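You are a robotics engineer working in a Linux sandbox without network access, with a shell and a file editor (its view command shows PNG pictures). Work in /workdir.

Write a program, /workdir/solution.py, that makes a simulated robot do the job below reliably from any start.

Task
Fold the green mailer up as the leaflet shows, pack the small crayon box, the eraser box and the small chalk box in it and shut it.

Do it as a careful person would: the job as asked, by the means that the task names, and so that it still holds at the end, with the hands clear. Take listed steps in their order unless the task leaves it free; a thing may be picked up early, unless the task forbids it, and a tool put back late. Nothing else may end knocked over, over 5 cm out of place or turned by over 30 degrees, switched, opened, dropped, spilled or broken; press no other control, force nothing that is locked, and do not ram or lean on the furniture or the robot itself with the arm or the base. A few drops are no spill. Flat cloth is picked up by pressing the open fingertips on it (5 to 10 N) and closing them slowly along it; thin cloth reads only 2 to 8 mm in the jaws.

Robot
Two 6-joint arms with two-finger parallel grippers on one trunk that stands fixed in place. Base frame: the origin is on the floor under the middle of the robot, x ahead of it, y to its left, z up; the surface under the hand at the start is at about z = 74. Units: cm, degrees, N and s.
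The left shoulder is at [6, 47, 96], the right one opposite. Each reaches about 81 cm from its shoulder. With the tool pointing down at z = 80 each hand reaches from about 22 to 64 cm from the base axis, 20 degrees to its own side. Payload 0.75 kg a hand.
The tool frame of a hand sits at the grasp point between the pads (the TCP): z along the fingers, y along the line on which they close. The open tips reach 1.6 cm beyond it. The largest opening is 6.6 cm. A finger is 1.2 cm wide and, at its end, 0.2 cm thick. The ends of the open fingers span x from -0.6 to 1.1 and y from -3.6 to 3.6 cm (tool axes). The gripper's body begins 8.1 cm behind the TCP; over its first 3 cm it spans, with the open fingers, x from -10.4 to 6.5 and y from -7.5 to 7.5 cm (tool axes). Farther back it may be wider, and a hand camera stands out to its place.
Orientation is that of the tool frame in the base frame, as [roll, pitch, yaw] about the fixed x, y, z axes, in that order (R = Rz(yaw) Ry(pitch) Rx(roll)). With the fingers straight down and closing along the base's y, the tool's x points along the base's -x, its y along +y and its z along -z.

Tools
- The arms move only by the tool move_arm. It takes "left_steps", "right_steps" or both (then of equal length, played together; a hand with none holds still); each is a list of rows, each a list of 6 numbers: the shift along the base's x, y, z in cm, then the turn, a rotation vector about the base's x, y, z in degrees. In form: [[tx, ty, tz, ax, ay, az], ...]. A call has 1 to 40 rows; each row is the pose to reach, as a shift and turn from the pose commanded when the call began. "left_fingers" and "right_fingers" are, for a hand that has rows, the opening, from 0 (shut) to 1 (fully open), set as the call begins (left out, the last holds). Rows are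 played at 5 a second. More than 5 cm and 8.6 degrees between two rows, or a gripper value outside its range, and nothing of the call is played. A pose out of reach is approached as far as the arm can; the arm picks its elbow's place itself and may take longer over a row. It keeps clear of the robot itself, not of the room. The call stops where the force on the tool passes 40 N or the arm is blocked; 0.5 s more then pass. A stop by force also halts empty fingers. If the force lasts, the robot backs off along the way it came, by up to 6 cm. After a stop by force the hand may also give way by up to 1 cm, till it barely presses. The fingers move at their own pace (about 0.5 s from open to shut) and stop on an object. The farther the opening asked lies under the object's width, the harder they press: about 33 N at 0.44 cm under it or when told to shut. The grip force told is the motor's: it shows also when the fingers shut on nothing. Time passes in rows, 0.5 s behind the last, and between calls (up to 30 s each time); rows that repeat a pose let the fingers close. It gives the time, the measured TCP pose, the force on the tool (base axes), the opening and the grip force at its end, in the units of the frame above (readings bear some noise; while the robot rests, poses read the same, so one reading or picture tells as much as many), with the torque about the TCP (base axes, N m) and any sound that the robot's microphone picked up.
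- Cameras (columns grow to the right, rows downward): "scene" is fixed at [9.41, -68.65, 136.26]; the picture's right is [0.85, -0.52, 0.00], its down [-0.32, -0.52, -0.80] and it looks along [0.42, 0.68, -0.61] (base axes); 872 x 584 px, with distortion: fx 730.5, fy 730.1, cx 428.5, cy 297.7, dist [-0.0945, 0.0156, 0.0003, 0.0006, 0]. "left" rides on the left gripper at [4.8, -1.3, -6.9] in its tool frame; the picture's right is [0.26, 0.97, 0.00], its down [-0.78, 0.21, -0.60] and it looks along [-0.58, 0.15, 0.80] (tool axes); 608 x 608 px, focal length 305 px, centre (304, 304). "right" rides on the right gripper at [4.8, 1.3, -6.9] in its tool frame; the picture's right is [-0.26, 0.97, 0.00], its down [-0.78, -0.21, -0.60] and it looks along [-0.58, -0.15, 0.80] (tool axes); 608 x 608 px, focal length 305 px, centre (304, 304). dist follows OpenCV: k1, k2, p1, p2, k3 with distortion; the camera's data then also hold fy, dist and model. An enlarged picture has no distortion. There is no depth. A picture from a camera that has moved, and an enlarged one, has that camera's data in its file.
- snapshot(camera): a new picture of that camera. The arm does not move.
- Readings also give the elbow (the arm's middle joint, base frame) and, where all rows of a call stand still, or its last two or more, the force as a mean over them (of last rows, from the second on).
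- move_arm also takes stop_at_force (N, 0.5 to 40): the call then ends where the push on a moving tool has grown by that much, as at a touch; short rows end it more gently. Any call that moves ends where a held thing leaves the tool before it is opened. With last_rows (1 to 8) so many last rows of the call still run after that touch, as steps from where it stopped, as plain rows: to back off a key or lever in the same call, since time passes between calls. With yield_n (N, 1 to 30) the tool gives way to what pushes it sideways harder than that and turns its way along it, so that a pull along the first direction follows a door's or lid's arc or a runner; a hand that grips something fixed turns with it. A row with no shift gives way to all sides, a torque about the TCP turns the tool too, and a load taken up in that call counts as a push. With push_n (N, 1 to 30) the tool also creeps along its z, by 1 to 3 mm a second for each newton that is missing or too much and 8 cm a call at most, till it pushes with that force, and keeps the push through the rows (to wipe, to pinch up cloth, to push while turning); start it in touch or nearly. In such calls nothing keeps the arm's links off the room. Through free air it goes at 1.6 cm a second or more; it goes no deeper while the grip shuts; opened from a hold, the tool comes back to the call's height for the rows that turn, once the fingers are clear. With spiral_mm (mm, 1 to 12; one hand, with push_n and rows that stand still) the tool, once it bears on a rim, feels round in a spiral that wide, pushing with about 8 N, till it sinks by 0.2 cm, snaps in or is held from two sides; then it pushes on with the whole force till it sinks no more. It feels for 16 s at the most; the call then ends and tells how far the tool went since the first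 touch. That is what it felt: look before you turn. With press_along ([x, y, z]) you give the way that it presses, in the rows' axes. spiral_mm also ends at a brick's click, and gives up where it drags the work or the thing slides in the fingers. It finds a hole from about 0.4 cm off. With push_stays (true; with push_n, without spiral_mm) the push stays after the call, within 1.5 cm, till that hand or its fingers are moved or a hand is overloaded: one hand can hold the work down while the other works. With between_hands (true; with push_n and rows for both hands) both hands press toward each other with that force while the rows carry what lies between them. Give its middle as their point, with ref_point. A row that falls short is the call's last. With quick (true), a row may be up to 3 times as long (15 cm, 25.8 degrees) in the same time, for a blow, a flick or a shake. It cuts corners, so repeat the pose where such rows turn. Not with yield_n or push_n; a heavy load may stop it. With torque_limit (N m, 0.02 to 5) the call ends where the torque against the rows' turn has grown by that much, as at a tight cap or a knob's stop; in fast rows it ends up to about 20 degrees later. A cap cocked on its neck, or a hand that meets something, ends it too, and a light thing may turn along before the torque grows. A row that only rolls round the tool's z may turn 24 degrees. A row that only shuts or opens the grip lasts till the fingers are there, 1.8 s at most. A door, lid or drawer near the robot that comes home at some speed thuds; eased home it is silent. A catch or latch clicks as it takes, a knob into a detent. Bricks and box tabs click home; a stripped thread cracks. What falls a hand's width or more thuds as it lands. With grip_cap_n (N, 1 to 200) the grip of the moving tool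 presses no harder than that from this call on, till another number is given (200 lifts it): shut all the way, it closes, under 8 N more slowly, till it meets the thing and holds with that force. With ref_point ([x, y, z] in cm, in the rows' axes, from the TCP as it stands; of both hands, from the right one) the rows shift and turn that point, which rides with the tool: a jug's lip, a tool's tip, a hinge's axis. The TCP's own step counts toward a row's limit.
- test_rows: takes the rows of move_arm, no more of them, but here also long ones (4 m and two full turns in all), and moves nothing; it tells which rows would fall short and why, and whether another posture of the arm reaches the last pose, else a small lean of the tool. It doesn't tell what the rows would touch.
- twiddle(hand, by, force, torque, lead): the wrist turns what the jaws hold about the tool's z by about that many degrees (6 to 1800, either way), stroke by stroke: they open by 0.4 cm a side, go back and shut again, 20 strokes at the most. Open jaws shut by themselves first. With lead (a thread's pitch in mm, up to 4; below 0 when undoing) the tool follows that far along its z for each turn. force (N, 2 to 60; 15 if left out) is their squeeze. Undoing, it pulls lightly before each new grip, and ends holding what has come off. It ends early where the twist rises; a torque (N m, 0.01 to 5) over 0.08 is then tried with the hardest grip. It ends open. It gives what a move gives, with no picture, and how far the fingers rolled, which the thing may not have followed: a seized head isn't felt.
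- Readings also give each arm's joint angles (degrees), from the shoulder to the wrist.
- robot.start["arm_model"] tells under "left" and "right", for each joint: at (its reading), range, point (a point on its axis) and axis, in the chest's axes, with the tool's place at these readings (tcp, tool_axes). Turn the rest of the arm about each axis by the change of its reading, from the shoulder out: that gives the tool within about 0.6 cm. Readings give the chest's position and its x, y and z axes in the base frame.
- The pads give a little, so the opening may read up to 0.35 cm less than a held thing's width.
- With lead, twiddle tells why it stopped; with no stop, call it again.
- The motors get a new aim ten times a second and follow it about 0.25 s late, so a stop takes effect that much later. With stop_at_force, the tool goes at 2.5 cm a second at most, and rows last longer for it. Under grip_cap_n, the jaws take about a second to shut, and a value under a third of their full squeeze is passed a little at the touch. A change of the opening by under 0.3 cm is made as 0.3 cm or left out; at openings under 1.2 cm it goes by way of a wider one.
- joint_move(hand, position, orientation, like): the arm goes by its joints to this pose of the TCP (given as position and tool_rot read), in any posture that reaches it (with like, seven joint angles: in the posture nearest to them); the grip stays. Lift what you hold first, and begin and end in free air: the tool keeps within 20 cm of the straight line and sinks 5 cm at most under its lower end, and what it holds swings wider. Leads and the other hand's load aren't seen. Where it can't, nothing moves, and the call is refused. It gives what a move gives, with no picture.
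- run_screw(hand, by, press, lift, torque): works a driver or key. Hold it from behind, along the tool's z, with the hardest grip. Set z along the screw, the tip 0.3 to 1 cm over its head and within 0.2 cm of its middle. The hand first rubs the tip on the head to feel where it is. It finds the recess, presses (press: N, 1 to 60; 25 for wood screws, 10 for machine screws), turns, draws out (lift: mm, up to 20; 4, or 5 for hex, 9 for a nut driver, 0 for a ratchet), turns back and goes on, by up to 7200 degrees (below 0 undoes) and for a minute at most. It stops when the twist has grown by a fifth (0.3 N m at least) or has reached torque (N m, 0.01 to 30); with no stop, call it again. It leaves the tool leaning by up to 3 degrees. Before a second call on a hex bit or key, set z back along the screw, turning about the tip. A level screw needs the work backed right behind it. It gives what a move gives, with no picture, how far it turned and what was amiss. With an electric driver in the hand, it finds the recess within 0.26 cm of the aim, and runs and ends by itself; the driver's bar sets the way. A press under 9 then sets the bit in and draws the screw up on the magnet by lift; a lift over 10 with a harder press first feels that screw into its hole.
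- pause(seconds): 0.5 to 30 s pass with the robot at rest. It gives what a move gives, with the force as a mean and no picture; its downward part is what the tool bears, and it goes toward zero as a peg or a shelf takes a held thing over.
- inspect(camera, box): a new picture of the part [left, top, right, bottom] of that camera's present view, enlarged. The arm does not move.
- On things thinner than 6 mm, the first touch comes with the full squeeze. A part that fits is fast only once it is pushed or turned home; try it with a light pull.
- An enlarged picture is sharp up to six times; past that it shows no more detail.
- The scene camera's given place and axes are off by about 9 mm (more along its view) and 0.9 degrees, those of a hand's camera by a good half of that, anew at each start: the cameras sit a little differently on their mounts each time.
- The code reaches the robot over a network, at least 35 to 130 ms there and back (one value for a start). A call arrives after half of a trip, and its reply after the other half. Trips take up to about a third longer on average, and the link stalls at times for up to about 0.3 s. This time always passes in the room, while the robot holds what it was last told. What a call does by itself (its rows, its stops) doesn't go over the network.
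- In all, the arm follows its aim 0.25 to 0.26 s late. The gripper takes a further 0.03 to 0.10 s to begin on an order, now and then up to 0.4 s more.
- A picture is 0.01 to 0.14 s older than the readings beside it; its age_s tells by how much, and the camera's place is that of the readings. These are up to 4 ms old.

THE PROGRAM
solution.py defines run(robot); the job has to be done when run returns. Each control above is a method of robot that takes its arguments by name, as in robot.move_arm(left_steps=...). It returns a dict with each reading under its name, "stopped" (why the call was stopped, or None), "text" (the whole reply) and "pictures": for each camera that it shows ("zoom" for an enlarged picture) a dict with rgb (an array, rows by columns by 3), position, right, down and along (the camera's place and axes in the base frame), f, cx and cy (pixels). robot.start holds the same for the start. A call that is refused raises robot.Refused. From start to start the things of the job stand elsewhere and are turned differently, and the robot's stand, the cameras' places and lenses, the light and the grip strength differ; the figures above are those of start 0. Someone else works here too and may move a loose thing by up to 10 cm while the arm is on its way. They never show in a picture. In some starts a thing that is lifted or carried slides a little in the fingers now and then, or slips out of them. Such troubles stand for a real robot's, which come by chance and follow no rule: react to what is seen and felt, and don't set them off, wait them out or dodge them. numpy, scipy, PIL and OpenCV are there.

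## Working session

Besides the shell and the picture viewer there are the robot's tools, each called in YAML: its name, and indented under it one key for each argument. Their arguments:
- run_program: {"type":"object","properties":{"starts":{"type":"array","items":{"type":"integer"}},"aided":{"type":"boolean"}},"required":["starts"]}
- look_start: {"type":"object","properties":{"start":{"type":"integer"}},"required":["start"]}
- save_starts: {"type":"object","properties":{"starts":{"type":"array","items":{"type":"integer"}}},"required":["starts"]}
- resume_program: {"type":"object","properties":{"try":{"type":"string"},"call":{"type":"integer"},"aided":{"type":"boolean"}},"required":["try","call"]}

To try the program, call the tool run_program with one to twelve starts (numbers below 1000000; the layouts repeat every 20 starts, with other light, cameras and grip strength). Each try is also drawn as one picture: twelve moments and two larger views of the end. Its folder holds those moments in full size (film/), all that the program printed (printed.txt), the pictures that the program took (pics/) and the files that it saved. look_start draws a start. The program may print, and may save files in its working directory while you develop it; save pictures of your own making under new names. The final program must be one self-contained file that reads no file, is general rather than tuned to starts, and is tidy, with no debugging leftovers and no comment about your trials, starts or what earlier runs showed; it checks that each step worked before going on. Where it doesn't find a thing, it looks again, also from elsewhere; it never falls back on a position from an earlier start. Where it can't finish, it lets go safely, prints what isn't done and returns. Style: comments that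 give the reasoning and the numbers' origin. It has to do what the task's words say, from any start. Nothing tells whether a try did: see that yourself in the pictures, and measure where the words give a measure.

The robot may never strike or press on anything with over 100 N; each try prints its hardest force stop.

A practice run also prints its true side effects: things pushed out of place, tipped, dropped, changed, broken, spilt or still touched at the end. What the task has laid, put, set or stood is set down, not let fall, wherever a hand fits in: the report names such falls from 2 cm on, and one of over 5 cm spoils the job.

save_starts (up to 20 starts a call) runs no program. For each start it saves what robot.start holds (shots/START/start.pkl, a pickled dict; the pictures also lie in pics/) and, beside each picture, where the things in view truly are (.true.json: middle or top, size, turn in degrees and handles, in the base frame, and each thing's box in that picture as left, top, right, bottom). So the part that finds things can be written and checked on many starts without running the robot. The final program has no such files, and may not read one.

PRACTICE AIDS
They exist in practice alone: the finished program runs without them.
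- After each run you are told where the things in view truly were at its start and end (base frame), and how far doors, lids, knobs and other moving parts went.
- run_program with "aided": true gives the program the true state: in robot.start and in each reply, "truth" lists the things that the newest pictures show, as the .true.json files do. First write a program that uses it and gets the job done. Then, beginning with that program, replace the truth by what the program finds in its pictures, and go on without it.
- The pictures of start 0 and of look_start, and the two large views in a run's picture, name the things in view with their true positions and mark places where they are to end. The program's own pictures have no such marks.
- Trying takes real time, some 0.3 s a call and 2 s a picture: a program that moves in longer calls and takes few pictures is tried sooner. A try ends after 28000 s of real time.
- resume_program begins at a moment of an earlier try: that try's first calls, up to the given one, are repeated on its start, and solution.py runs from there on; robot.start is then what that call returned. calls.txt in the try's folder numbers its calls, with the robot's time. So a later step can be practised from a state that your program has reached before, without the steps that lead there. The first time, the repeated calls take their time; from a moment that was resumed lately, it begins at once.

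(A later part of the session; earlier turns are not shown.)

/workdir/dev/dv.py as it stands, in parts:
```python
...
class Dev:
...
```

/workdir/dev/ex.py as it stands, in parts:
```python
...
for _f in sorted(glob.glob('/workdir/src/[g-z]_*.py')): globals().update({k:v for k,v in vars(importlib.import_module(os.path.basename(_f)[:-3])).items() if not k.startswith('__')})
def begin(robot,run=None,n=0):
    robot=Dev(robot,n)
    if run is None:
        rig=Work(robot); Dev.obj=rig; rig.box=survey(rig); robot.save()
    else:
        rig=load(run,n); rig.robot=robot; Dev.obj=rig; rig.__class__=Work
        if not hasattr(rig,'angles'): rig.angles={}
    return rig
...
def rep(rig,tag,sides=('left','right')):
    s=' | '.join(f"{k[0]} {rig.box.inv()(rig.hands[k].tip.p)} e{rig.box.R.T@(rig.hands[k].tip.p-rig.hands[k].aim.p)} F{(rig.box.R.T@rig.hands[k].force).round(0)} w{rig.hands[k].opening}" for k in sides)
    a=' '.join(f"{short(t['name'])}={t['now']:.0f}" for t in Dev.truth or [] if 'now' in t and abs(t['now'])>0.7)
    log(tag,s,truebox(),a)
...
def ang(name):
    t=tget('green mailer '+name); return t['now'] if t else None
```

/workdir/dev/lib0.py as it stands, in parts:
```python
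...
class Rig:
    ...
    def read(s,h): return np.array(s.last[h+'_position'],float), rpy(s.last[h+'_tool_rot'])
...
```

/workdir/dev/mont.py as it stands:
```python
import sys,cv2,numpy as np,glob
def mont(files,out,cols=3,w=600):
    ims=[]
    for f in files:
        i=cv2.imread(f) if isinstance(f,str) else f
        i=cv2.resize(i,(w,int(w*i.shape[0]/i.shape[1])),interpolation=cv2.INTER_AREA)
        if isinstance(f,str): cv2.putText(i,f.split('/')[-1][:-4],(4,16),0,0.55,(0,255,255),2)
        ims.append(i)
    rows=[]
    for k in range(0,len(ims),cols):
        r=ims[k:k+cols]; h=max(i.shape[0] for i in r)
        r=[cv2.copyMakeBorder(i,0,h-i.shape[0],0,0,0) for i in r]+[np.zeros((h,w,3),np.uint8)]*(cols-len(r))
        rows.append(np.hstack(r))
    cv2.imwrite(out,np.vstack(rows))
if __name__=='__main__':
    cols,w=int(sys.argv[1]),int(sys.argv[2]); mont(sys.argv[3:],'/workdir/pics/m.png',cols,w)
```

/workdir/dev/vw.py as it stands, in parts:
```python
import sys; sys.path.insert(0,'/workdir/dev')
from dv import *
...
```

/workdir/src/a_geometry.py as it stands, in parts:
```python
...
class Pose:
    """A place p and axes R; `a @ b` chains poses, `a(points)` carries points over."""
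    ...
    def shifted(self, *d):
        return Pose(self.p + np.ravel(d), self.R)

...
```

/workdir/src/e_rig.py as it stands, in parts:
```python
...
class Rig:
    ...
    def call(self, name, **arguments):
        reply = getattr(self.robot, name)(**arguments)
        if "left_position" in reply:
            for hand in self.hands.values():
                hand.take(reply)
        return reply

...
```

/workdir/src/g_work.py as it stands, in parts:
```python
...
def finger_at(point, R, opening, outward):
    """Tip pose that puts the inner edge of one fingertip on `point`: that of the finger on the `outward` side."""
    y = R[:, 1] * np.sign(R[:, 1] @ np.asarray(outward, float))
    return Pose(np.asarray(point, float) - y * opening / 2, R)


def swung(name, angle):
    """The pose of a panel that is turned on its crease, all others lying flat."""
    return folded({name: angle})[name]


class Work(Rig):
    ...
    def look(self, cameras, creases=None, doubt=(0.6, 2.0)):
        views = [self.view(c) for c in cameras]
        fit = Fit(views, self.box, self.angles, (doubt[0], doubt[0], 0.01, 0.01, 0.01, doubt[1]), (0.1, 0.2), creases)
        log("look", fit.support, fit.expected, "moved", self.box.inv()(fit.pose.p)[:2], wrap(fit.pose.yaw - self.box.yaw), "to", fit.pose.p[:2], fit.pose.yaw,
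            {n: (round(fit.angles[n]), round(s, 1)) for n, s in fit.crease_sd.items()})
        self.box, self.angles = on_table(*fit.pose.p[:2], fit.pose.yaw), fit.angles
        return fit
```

```bash
cd /workdir; dev/lg; ls runs/021*/pics
```

```text
021_start2
[38] pressed r [-0.1 -0.06 -0.02] e[-0.1 -0.06 0.24] F[1. -2. 8.] w6.59 ([34.3, -12.4, 74.1], -92.0, 0) 
[39] dragged r [-0.22 0.19 -0.05] e[-0.22 0.19 0.21] F[-4. 3. -0.] w6.61 ([34.0, -15.3, 74.1], -90.0, 0) 
[41] look 57 315 moved [-2.49 -0.07] 8.28 to [34.28 -17.52] -89.72 {}
[41] seen r [1.98 -4.2 14.07] e[0. 0. 0.] F[1. -0. -3.] w6.61 ([34.0, -15.3, 74.1], -90.0, 0) 
[43] held l [-4.1 2.53 0.39] e[0.5 0.53 1.15] F[-7. -3. 8.] w0.0 | r [3.87 -8. 3.09] e[-0.07 0.06 -0.02] F[3. -2. 2.] w6.61 ([34.3, -16.0, 74.1], -90.0, 0) 
[44] look 124 208 moved [-1.16 0.32] -0.25 to [34.59 -16.36] -89.98 {}
[46] flick l [-2.92 2.27 0.4] e[0.53 0.6 1.16] F[-6. -2. 7.] w0.0 | r [3.99 -6.65 3.04] e[-0.01 -0.03 -0.02] F[-3. 3. -2.] w6.61 ([34.5, -16.1, 74.1], -89.0, 0) front=1
[47] let go r [3.98 -8.57 1.32] e[0. 0. 0.] F[3. -2. 2.] w6.61 ([34.5, -16.1, 74.1], -89.0, 0) front=1
[48] flick l [-2.89 2.28 0.39] e[0.56 0.61 1.15] F[-5. -2. 7.] w0.0 | r [4.11 -6.75 3.06] e[0.11 -0.13 -0.01] F[-2. 3. -2.] w6.61 ([34.5, -16.1, 74.1], -89.0, 0) front=1
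[49] let go r [4.01 -8.53 1.26] e[0. 0. 0.] F[2. -2. 1.] w6.61 ([34.5, -16.1, 74.1], -89.0, 0) front=1
[50] flick l [-2.87 2.29 0.39] e[0.58 0.62 1.15] F[-5. -1. 8.] w0.0 | r [3.91 -6.67 2.93] e[-0.09 -0.05 -0.14] F[-3. 3. -2.] w6.61 ([34.5, -16.2, 74.1], -89.0, 0) front=1
[51] let go r [3.86 -8.58 1.23] e[0. 0. 0.] F[2. -2. 1.] w6.61 ([34.5, -16.2, 74.1], -89.0, 0) front=1
[52] look 123 190 moved [0.05 0.15] 1.06 to [34.74 -16.41] -88.91 {'front': (0, np.float64(0.6))}
054_right.json
054_right.png
058_right.json
058_right.png
059_zoom.json
059_zoom.png
068_right.json
068_right.png
069_zoom.json
069_zoom.png
```

```bash
cd /workdir; d=runs/021_start2/pics; python3 dev/mont.py 2 620 $d/054_right.png $d/058_right.png $d/059_zoom.png $d/068_right.png
```

```text
(no output)
```

View /workdir/pics/m.png

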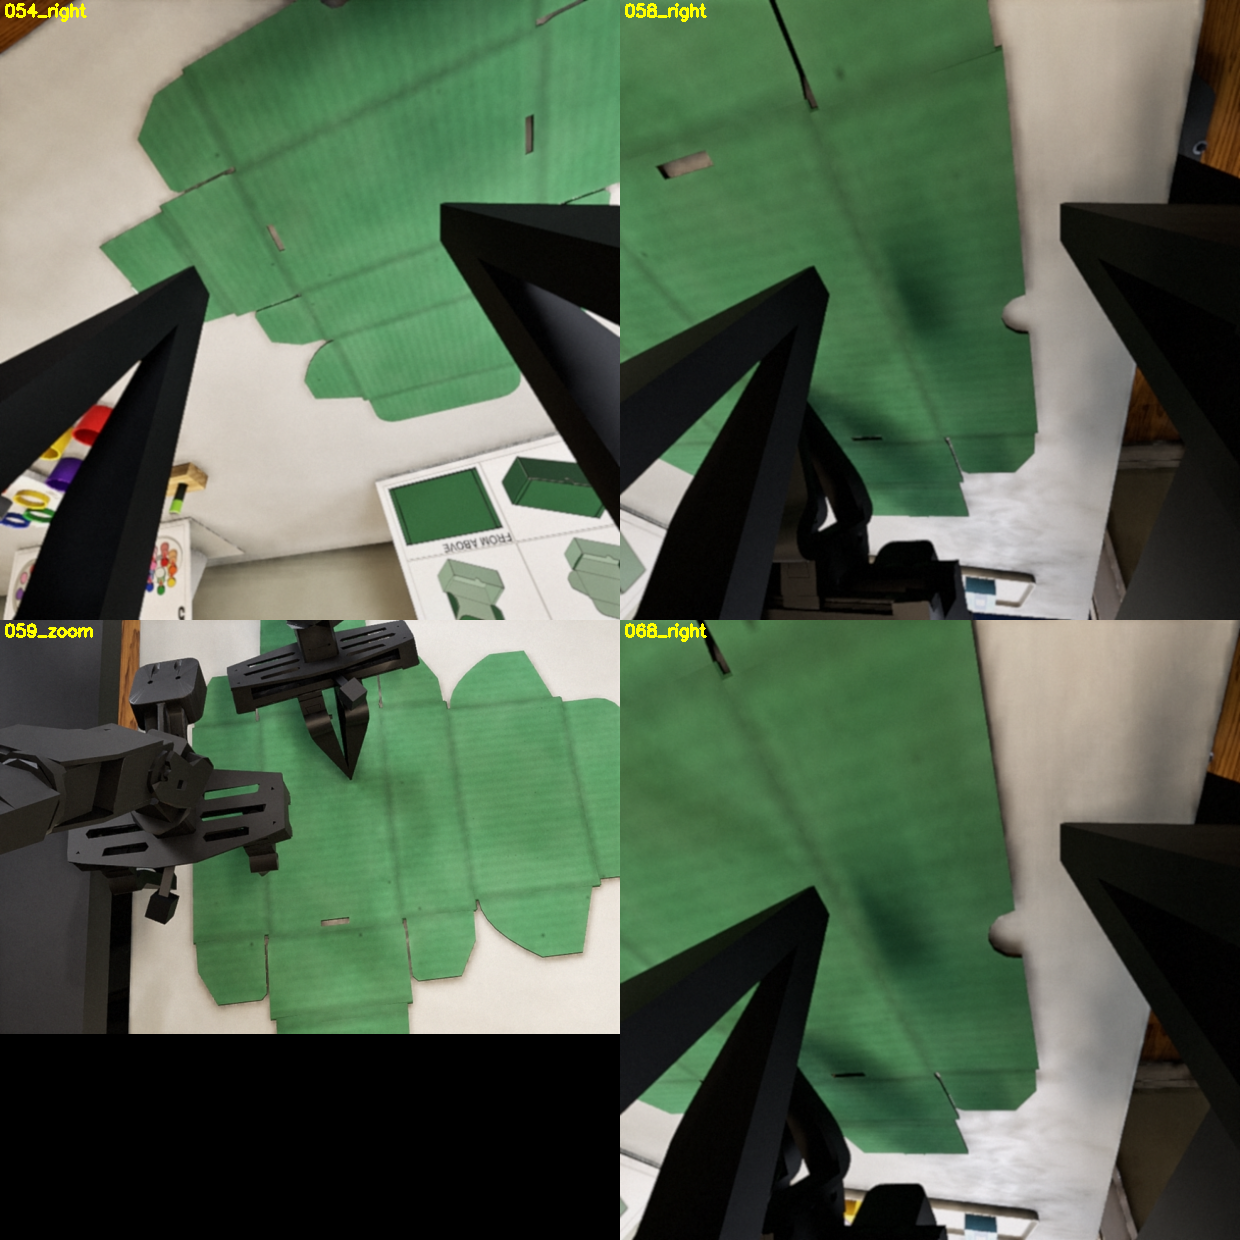

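```bash
cd /workdir; cat > solution.py <<'EOF'
import sys; sys.path.insert(0,'/workdir/dev')
from ex import *
def run(robot):
    rig=begin(robot,'021',53)
    H=Pose((-3,2,CARD/2),rz(10)@ry(-35)@CAM_RIGHT)
    rig.go({'left':rig.at('left').shifted(0,0,-0.6)},rest=2); rig.look(['right']); rep(rig,'held')
    def edge(a,press,tilt,s=0.0,w=6.6):
        p=swung('front',a)((4,-10.84+press,-CARD/2)); R=rx(tilt)@CAM_RIGHT
        return finger_at(p+R[:,2]*s,R,w,(0,-1,0))
    def tipf(): 
        T=rig.box.inv()@rig.hands['right'].tip; return T((0,3.3*np.sign(T.R[:,1]@(0,-1,0)),0))
    def near(): rig.call('inspect',camera='right',box=[380,170,500,290])
    for tilt,dep,pre in ((6,.5,.6),(15,.5,.6)):
        rig.go({'right':[edge(0,-.6,tilt).shifted(0,0,.5)]},free=True)
        rig.go({'right':[edge(0,-.6,tilt,dep)]},step=1.0); rep(rig,f'down {tipf()}',['right']); near()
        rig.go({'right':[edge(0,pre,tilt,dep)]},step=1.0); rep(rig,f'in {tipf()}',['right']); near()
        rig.go({'right':[edge(8,pre,tilt,dep/2)]},step=1.0); rep(rig,f'8 {tipf()}',['right']); near()
        rig.go({'right':[edge(20,pre,tilt,0.1)]},step=1.0); rep(rig,f'20 {tipf()}',['right']); near()
        rig.go({'right':[edge(20,-1,12,0),edge(5,-1,6).shifted(0,0,.5)]},free=True); rep(rig,'let go',['right'])
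EOF
```

```text
(no output)
```

resume_program:
  try: "runs/021_start2"
  call: 53
  aided: true

```text
start 2: the program crashed; ended at 99 s after 0 calls; force stops 0; side effects: kit mailer is still touched; picture: runs/022_start2/film.png
truly, at the start (base frame, cm): green mailer middle [34.3, -12.4, 74.1], turned -92.0 degrees; small crayon box middle [48.3, 23.2, 75.2], turned -99.0 degrees; green mailer inside top [34.7, -12.4, 74.3], turned -92.0 degrees; eraser box middle [39.9, 25.0, 75.2], turned -99.0 degrees; small chalk box middle [32.1, 26.8, 75.2], turned -99.0 degrees; green mailer left front ear middle [26.8, -0.9, 74.1], turned to -0.0 degrees (shut 90.0, open 0.0); green mailer front wall middle [26.3, -12.2, 74.1], turned to 0.0 degrees (shut 90.0, open 0.0); green mailer left outer wall middle [34.7, -0.1, 74.1], turned to -0.0 degrees (shut 90.0, open 0.0); green mailer left wall top middle [34.8, 3.1, 74.1], turned to -0.0 degrees (shut 90.0, open 0.0); green mailer left inner wall middle [34.9, 6.2, 74.1], turned to -0.0 degrees (shut 90.0, open 0.0); green mailer left back ear middle [42.6, -1.4, 74.1], turned to 0.0 degrees (shut 90.0, open 0.0); green mailer back wall middle [42.4, -12.6, 74.1], turned to -0.0 degrees (shut 90.0, open 0.0); green mailer right front ear middle [26.1, -23.4, 74.1], turned to -0.0 degrees (shut 90.0, open 0.0); green mailer right outer wall middle [34.0, -24.6, 74.1], turned to -0.0 degrees (shut 90.0, open 0.0); supply tray middle [39.9, 25.0, 74.5], turned -102.0 degrees; green mailer right wall top middle [33.9, -27.9, 74.1], turned to -0.0 degrees (shut 90.0, open 0.0)
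truly, at the end (base frame, cm): green mailer middle [34.5, -16.2, 74.1], turned -89.0 degrees; small crayon box middle [48.3, 23.2, 75.2], turned -99.0 degrees; green mailer inside top [34.9, -16.1, 74.3], turned -89.0 degrees; eraser box middle [39.9, 25.0, 75.2], turned -99.0 degrees; small chalk box middle [32.1, 26.8, 75.2], turned -99.0 degrees; green mailer front wall middle [26.5, -16.4, 74.2], turned to 1.2 degrees (shut 90.0, open 0.0); green mailer back wall middle [42.6, -16.0, 74.1], turned to 0.0 degrees (shut 90.0, open 0.0); green mailer left outer wall middle [34.2, -3.9, 74.1], turned to 0.0 degrees (shut 90.0, open 0.0); green mailer right front ear middle [26.9, -27.6, 74.2], turned to 0.0 degrees (shut 90.0, open 0.0); green mailer left back ear middle [42.2, -4.7, 74.2], turned to 0.0 degrees (shut 90.0, open 0.0); green mailer left wall top middle [34.1, -0.7, 74.2], turned to 0.0 degrees (shut 90.0, open 0.0); green mailer left front ear middle [26.3, -5.1, 74.2], turned to 0.0 degrees (shut 90.0, open 0.0); green mailer right outer wall middle [34.8, -28.4, 74.1], turned to 0.0 degrees (shut 90.0, open 0.0); green mailer lid middle [50.5, -15.8, 74.2], turned to -0.0 degrees (shut 90.0, open 0.0); green mailer left inner wall middle [34.1, 2.5, 74.2], turned to 0.0 degrees (shut 90.0, open 0.0); green mailer left lid wing middle [50.2, -5.5, 74.2], turned to 0.0 degrees (shut 90.0, open 0.0)
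truly, parts that move: green mailer left front ear turns from 90 (shut) to 0 (open) degrees: -0 at the start, -0 to -0 on the way, 0 at the end; green mailer front wall turns from 90 (shut) to 0 (open) degrees: 0 at the start, 0 to 1.2 on the way, 1.2 at the end; green mailer left outer wall turns from 90 (shut) to 0 (open) degrees: -0 at the start, -0 to -0 on the way, 0 at the end; green mailer left wall top turns from 90 (shut) to 0 (open) degrees: -0 at the start, -0 to -0 on the way, 0 at the end; green mailer left inner wall turns from 90 (shut) to 0 (open) degrees: -0 at the start, -0 to -0 on the way, 0 at the end; green mailer left back ear turns from 90 (shut) to 0 (open) degrees: 0 at the start, 0 to 0 on the way, 0 at the end; green mailer back wall turns from 90 (shut) to 0 (open) degrees: -0 at the start, -0 to -0 on the way, 0 at the end; green mailer right front ear turns from 90 (shut) to 0 (open) degrees: -0 at the start, -0 to -0 on the way, 0 at the end
Traceback (most recent call last):
  File "solution.py", line 4, in run
    rig=begin(robot,'021',53)
  File "/workdir/dev/ex.py", line 9, in begin
    rig=load(run,n); rig.robot=robot; Dev.obj=rig; rig.__class__=Work
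  File "/workdir/dev/dv.py", line 36, in load
    return pickle.load(open(f'{d}/st/{n}.pkl','rb'))
                       ~~~~^^^^^^^^^^^^^^^^^^^^^^^^
FileNotFoundError: [Errno 2] No such file or directory: '/workdir/runs/021_start2/st/53.pkl'
```

```bash
cd /workdir; dev/lg; python3 dev/mont.py 4 380 runs/022*/pics/*zoom.png
```

```text
022_start2sed: can't read 022_start2/log.txt: No such file or directory
```

```bash
cd /workdir; python3 - <<'EOF'
import re
s=open('dev/ex.py').read()
s=s.replace("def begin(robot,run=None,n=0):\n    robot=Dev(robot,n)","def begin(robot,run=None,n=0):\n    robot=Dev(robot,n); import atexit; atexit.register(robot.save)")
open('dev/ex.py','w').write(s)
EOF
cp runs/021_start2/st/52.pkl runs/021_start2/st/53.pkl
```

```text
(no output)
```

resume_program:
  try: "runs/021_start2"
  call: 53
  aided: true

```text
start 2: the program ran to its end; ended at 116 s after 22 calls; force stops 0; side effects: kit mailer is still touched; picture: runs/023_start2/film.png
truly, at the start (base frame, cm): green mailer middle [34.3, -12.4, 74.1], turned -92.0 degrees; small crayon box middle [48.3, 23.2, 75.2], turned -99.0 degrees; green mailer inside top [34.7, -12.4, 74.3], turned -92.0 degrees; eraser box middle [39.9, 25.0, 75.2], turned -99.0 degrees; small chalk box middle [32.1, 26.8, 75.2], turned -99.0 degrees; green mailer left front ear middle [26.8, -0.9, 74.1], turned to -0.0 degrees (shut 90.0, open 0.0); green mailer front wall middle [26.3, -12.2, 74.1], turned to 0.0 degrees (shut 90.0, open 0.0); green mailer left outer wall middle [34.7, -0.1, 74.1], turned to -0.0 degrees (shut 90.0, open 0.0); green mailer left wall top middle [34.8, 3.1, 74.1], turned to -0.0 degrees (shut 90.0, open 0.0); green mailer left inner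 wall middle [34.9, 6.2, 74.1], turned to -0.0 degrees (shut 90.0, open 0.0); green mailer left back ear middle [42.6, -1.4, 74.1], turned to 0.0 degrees (shut 90.0, open 0.0); green mailer back wall middle [42.4, -12.6, 74.1], turned to -0.0 degrees (shut 90.0, open 0.0); green mailer right front ear middle [26.1, -23.4, 74.1], turned to -0.0 degrees (shut 90.0, open 0.0); green mailer right outer wall middle [34.0, -24.6, 74.1], turned to -0.0 degrees (shut 90.0, open 0.0); supply tray middle [39.9, 25.0, 74.5], turned -102.0 degrees; green mailer right wall top middle [33.9, -27.9, 74.1], turned to -0.0 degrees (shut 90.0, open 0.0)
truly, at the end (base frame, cm): green mailer middle [34.7, -16.4, 74.1], turned -88.0 degrees; small crayon box middle [48.3, 23.2, 75.2], turned -99.0 degrees; green mailer inside top [35.1, -16.4, 74.3], turned -88.0 degrees; eraser box middle [39.9, 25.0, 75.2], turned -99.0 degrees; small chalk box middle [32.1, 26.8, 75.2], turned -99.0 degrees; green mailer front wall middle [26.7, -16.8, 74.1], turned to 0.0 degrees (shut 90.0, open 0.0); green mailer back wall middle [42.8, -16.1, 74.2], turned to 0.0 degrees (shut 90.0, open 0.0); green mailer left outer wall middle [34.2, -4.2, 74.2], turned to 0.1 degrees (shut 90.0, open 0.0); green mailer right front ear middle [27.3, -28.0, 74.2], turned to 0.0 degrees (shut 90.0, open 0.0); green mailer left back ear middle [42.2, -4.9, 74.2], turned to 0.1 degrees (shut 90.0, open 0.0); green mailer left wall top middle [34.1, -1.0, 74.2], turned to 0.0 degrees (shut 90.0, open 0.0); green mailer left front ear middle [26.4, -5.5, 74.2], turned to 0.0 degrees (shut 90.0, open 0.0); green mailer right outer wall middle [35.3, -28.7, 74.2], turned to 0.0 degrees (shut 90.0, open 0.0); green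 mailer left inner wall middle [34.0, 2.2, 74.2], turned to 0.0 degrees (shut 90.0, open 0.0); green mailer lid middle [50.7, -15.8, 74.2], turned to -0.0 degrees (shut 90.0, open 0.0); green mailer left lid wing middle [50.3, -5.5, 74.2], turned to 0.0 degrees (shut 90.0, open 0.0)
truly, parts that move: green mailer left front ear turns from 90 (shut) to 0 (open) degrees: -0 at the start, -0 to -0 on the way, 0 at the end; green mailer front wall turns from 90 (shut) to 0 (open) degrees: 0 at the start, 0 to 1.2 on the way, 0 at the end; green mailer left outer wall turns from 90 (shut) to 0 (open) degrees: -0 at the start, -0 to 0.1 on the way, 0.1 at the end; green mailer left wall top turns from 90 (shut) to 0 (open) degrees: -0 at the start, -0 to -0 on the way, 0 at the end; green mailer left inner wall turns from 90 (shut) to 0 (open) degrees: -0 at the start, -0 to -0 on the way, 0 at the end; green mailer left back ear turns from 90 (shut) to 0 (open) degrees: 0 at the start, 0 to 0.1 on the way, 0.1 at the end; green mailer back wall turns from 90 (shut) to 0 (open) degrees: -0 at the start, -0 to -0 on the way, 0 at the end; green mailer right front ear turns from 90 (shut) to 0 (open) degrees: -0 at the start, -0 to -0 on the way, 0 at the end
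```

```bash
cd /workdir; dev/lg; python3 dev/mont.py 4 380 runs/023*/pics/*zoom.png; ls runs/023*/st
```

```text
023_start2
[55] look 122 189 moved [0.11 0.04] 0.06 to [34.78 -16.52] -88.85 {}
[55] held l [-2.84 2.2 0.41] e[0.74 0.65 1.77] F[-7. -3. 11.] w0.0 | r [3.49 -8.81 1.25] e[-0.04 0.03 0.02] F[2. -2. 1.] w6.61 ([34.6, -16.3, 74.1], -89.0, 0) front=1
[57] down [3.97 -11.46 -0.37] r [3.96 -8.18 -0.03] e[-0.04 -0.07 0.26] F[1. -0. 16.] w6.61 ([34.6, -16.3, 74.1], -89.0, 0) front=1
[59] in [3.94 -11.44 -0.37] r [3.87 -8.16 -0.07] e[-0.13 -1.25 0.22] F[8. -13. 21.] w6.61 ([34.6, -16.3, 74.1], -89.0, 0) front=1
[61] 8 [4.02 -10.2 0.37] r [4.04 -6.92 0.69] e[0.04 -0.01 0.03] F[0. 0. -3.] w6.61 ([34.7, -16.4, 74.1], -88.0, 0) front=1
[63] 20 [4.01 -10. 1.56] r [4.03 -6.72 1.89] e[0.03 -0.03 0.04] F[0. -0. -2.] w6.61 ([34.7, -16.4, 74.1], -88.0, 0) front=1
[65] let go r [4.14 -8.53 1.26] e[0. 0. 0.] F[3. -2. 1.] w6.61 ([34.7, -16.4, 74.1], -88.0, 0) front=1
[66] NOTE right hand out of reach, approached as far as the arm can: row 5 (row 5: the arm would meet the robot's body; short by 0.1 cm and 3.0 degrees)
[67] NOTE right hand out of reach, approached as far as the arm can: row 1 (row 1: the arm would meet the robot's body; short by 0.5 cm and 2.0 degrees)
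[67] down [3.96 -11.21 0.99] r [3.98 -7.98 1.69] e[0. 0. 0.] F[1. 3. 7.] w6.61 ([34.7, -16.4, 74.1], -88.0, 0) front=1
[69] in [3.35 -10.15 0.01] r [3.36 -6.97 0.91] e[-0.64 -0.05 0.68] F[3. -1. 8.] w6.61 ([34.7, -16.4, 74.1], -88.0, 0) 
[71] 8 [3.43 -10.35 0.75] r [3.4 -7.17 1.61] e[-0.6 -0.21 0.43] F[-1. 1. -4.] w6.61 ([34.7, -16.4, 74.1], -88.0, 0) 
[73] 20 [3.41 -10.25 1.85] r [3.38 -7.07 2.73] e[-0.62 -0.3 0.36] F[-0. -0. -3.] w6.61 ([34.7, -16.4, 74.1], -88.0, 0) 
[75] let go r [3.53 -8.8 1.64] e[0. 0. 0.] F[2. -2. 2.] w6.61 ([34.7, -16.4, 74.1], -88.0, 0) 
53.pkl
54.pkl
55.pkl
56.pkl
57.pkl
58.pkl
59.pkl
60.pkl
61.pkl
62.pkl
63.pkl
64.pkl
65.pkl
66.pkl
67.pkl
68.pkl
69.pkl
70.pkl
71.pkl
72.pkl
73.pkl
74.pkl
75.pkl
```

View /workdir/pics/m.png

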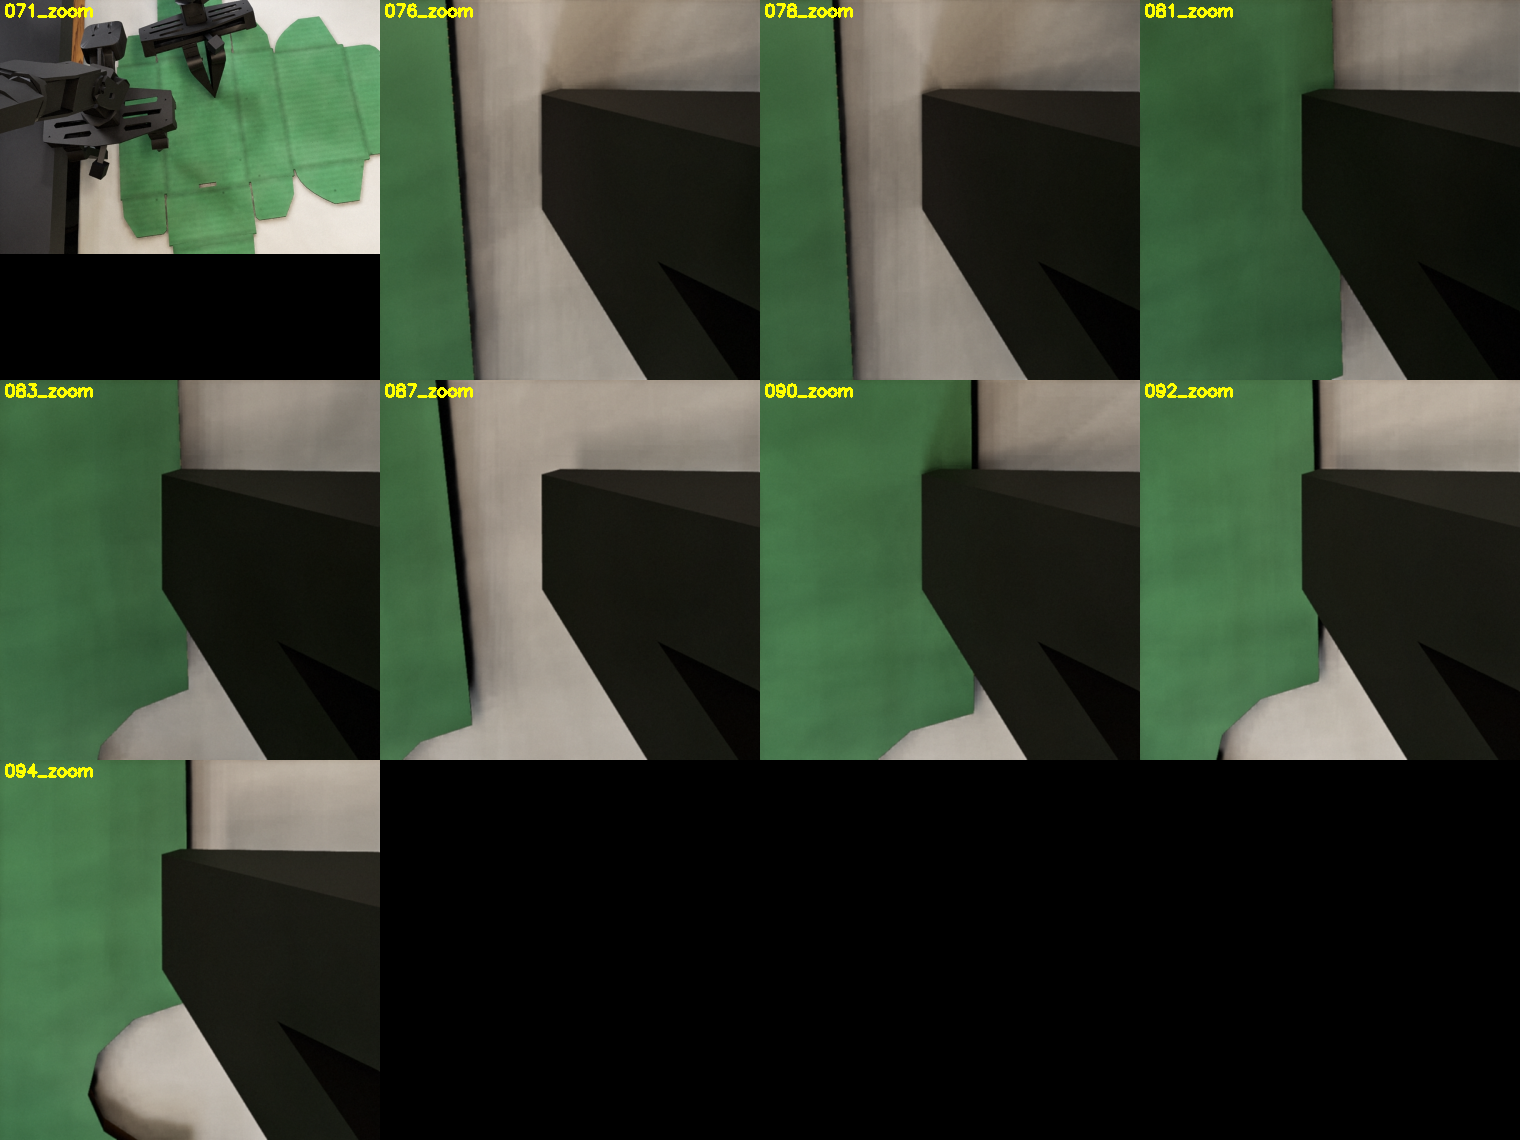

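```bash
cd /workdir; cat > solution.py <<'EOF'
import sys; sys.path.insert(0,'/workdir/dev')
from ex import *
def run(robot):
    rig=begin(robot,'021',53)
    rig.go({'left':[rig.at('left').shifted(-1,0,3),rig.at('left').shifted(-15,0,15)],'right':[rig.at('right').shifted(0,1,3)]*2},free=True)
    def near(): rig.call('inspect',camera='right',box=[150,120,500,350])
    def pinch(a,w,dep,x=4):
        S=swung('front',a); R=rx(2)@CAM_RIGHT
        inner=vec(x,-10.84-0.35+6.6,CARD/2)
        P=finger_at(inner,R,w,(0,1,0))
        pivot=Pose(inner); T=pivot@Pose((0,0,0),S.R)@pivot.inv()
        return (T@P).shifted(0,0,-dep)
    for cap,dep,top in ((5,0.6,30),(5,0.6,50)):
        rig.go({'right':pinch(0,6.6,-2)},fingers={'right':6.6},free=True); rig.look(['right'],{'front':5})
        rig.go({'right':pinch(0,6.6,-0.6)},free=True)
        rig.go({'right':pinch(0,6.6,dep)},step=1); rep(rig,'down',['right']); near()
        rig.go({'right':pinch(0,6.25,dep)},fingers={'right':0},grip_cap_n=cap,rest=6); rep(rig,'shut',['right']); near()
        w=rig.hands['right'].opening
        rig.go({'right':[pinch(a,w,dep) for a in (10,20,top)]},step=2); rep(rig,'up',['right']); near()
        rig.call('pause',seconds=3); rep(rig,'held',['right'])
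        rig.go({'right':[pinch(top,6.6,0),pinch(5,6.6,-3)]},fingers={'right':6.6},free=True); rep(rig,'let go',['right']); near()
        if (ang('front wall') or 0)>5: break
EOF
```

```text
(no output)
```

resume_program:
  try: "runs/021_start2"
  call: 53
  aided: true

```text
start 2: the program ran to its end; ended at 134 s after 25 calls; force stops 0; side effects: none; picture: runs/024_start2/film.png
truly, at the start (base frame, cm): green mailer middle [34.3, -12.4, 74.1], turned -92.0 degrees; small crayon box middle [48.3, 23.2, 75.2], turned -99.0 degrees; green mailer inside top [34.7, -12.4, 74.3], turned -92.0 degrees; eraser box middle [39.9, 25.0, 75.2], turned -99.0 degrees; small chalk box middle [32.1, 26.8, 75.2], turned -99.0 degrees; green mailer left front ear middle [26.8, -0.9, 74.1], turned to -0.0 degrees (shut 90.0, open 0.0); green mailer front wall middle [26.3, -12.2, 74.1], turned to 0.0 degrees (shut 90.0, open 0.0); green mailer left outer wall middle [34.7, -0.1, 74.1], turned to -0.0 degrees (shut 90.0, open 0.0); green mailer left wall top middle [34.8, 3.1, 74.1], turned to -0.0 degrees (shut 90.0, open 0.0); green mailer left inner wall middle [34.9, 6.2, 74.1], turned to -0.0 degrees (shut 90.0, open 0.0); green mailer left back ear middle [42.6, -1.4, 74.1], turned to 0.0 degrees (shut 90.0, open 0.0); green mailer back wall middle [42.4, -12.6, 74.1], turned to -0.0 degrees (shut 90.0, open 0.0); green mailer right front ear middle [26.1, -23.4, 74.1], turned to -0.0 degrees (shut 90.0, open 0.0); green mailer right outer wall middle [34.0, -24.6, 74.1], turned to -0.0 degrees (shut 90.0, open 0.0); supply tray middle [39.9, 25.0, 74.5], turned -102.0 degrees; green mailer right wall top middle [33.9, -27.9, 74.1],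 turned to -0.0 degrees (shut 90.0, open 0.0)
truly, at the end (base frame, cm): green mailer middle [34.2, -15.7, 74.2], turned -88.0 degrees; small crayon box middle [48.3, 23.2, 75.2], turned -99.0 degrees; green mailer inside top [34.6, -15.7, 74.3], turned -88.0 degrees; eraser box middle [39.9, 25.0, 75.2], turned -99.0 degrees; small chalk box middle [32.1, 26.8, 75.2], turned -99.0 degrees; green mailer front wall middle [26.2, -15.9, 74.2], turned to 0.1 degrees (shut 90.0, open 0.0); green mailer right front ear middle [26.6, -27.1, 74.2], turned to 0.0 degrees (shut 90.0, open 0.0); green mailer right outer wall middle [34.6, -27.9, 74.2], turned to 0.2 degrees (shut 90.0, open 0.0); green mailer right wall top middle [34.7, -31.2, 74.2], turned to -0.0 degrees (shut 90.0, open 0.0); green mailer left inner wall middle [33.7, 2.9, 74.2], turned to 0.0 degrees (shut 90.0, open 0.0); green mailer left front ear middle [26.0, -4.7, 74.2], turned to 0.0 degrees (shut 90.0, open 0.0); green mailer left wall top middle [33.8, -0.2, 74.2], turned to -0.0 degrees (shut 90.0, open 0.0); green mailer back wall middle [42.3, -15.5, 74.1], turned to 0.0 degrees (shut 90.0, open 0.0); green mailer left outer wall middle [33.9, -3.5, 74.2], turned to 0.1 degrees (shut 90.0, open 0.0); green mailer right inner wall middle [34.7, -34.3, 74.2], turned to -0.0 degrees (shut 90.0, open 0.0); green mailer right back ear middle [42.4, -26.7, 74.2], turned to 0.1 degrees (shut 90.0, open 0.0)
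truly, parts that move: green mailer left front ear turns from 90 (shut) to 0 (open) degrees: -0 at the start, -0 to -0 on the way, 0 at the end; green mailer front wall turns from 90 (shut) to 0 (open) degrees: 0 at the start, 0 to 1.2 on the way, 0.1 at the end; green mailer left outer wall turns from 90 (shut) to 0 (open) degrees: -0 at the start, -0 to 0.2 on the way, 0.1 at the end; green mailer left wall top turns from 90 (shut) to 0 (open) degrees: -0 at the start, -0 to -0 on the way, -0 at the end; green mailer left inner wall turns from 90 (shut) to 0 (open) degrees: -0 at the start, -0 to -0 on the way, 0 at the end; green mailer left back ear turns from 90 (shut) to 0 (open) degrees: 0 at the start, 0 to 0 on the way, 0 at the end; green mailer back wall turns from 90 (shut) to 0 (open) degrees: -0 at the start, -0 to -0 on the way, 0 at the end; green mailer right front ear turns from 90 (shut) to 0 (open) degrees: -0 at the start, -0 to -0 on the way, 0 at the end
```

```bash
cd /workdir; dev/lg; python3 dev/mont.py 4 380 $(ls runs/024*/pics/*zoom.png | tail -n +2)
```

```text
024_start2
[56] look 148 192 moved [-0.23 -0.13] 0.11 to [34.6 -16.19] -88.80 {'front': (0, np.float64(0.6))}
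[58] down r [3.96 -7.85 -0.19] e[-0.04 0.04 0.39] F[4. -4. 11.] w6.57 ([34.3, -15.9, 74.1], -89.0, 0) front=1
[60] shut r [3.78 -7.59 -0.2] e[-0.22 0.12 0.37] F[4. -5. 10.] w6.14 ([34.4, -15.7, 74.1], -89.0, 0) front=1
[62] up r [4.05 -7.08 0.91] e[0.05 0.22 -0.07] F[2. -2. 1.] w3.11 ([34.2, -15.7, 74.2], -89.0, 0) 
[64] held r [3.99 -6.97 0.87] e[-0.01 0.33 -0.11] F[1. -2. 1.] w0.0 ([34.2, -15.7, 74.2], -89.0, 0) 
[65] let go r [4.07 -7.89 3.36] e[0. 0. 0.] F[-3. 3. -2.] w6.61 ([34.4, -15.7, 74.2], -88.0, 0) 
[68] look 150 192 moved [-0.22 0.06] 0.24 to [34.66 -15.97] -88.57 {'front': (-1, np.float64(0.6))}
[70] down r [3.79 -7.73 -0.21] e[-0.21 0.16 0.37] F[3. -3. 9.] w6.59 ([34.4, -15.7, 74.1], -88.0, 0) 
[72] shut r [3.75 -7.68 -0.2] e[-0.25 0.03 0.37] F[4. -5. 10.] w6.23 ([34.4, -15.7, 74.1], -88.0, 0) 
[74] up r [4.02 -6.59 1.81] e[0.02 0.08 -0.05] F[2. -4. 2.] w1.66 ([34.2, -15.7, 74.2], -88.0, 0) 
[76] held r [3.98 -6.44 1.8] e[-0.02 0.23 -0.06] F[1. -2. 2.] w0.0 ([34.2, -15.7, 74.2], -88.0, 0) 
[77] let go r [4.12 -7.86 3.3] e[0. 0. 0.] F[-3. 2. -2.] w6.61 ([34.2, -15.7, 74.2], -88.0, 0) 
```

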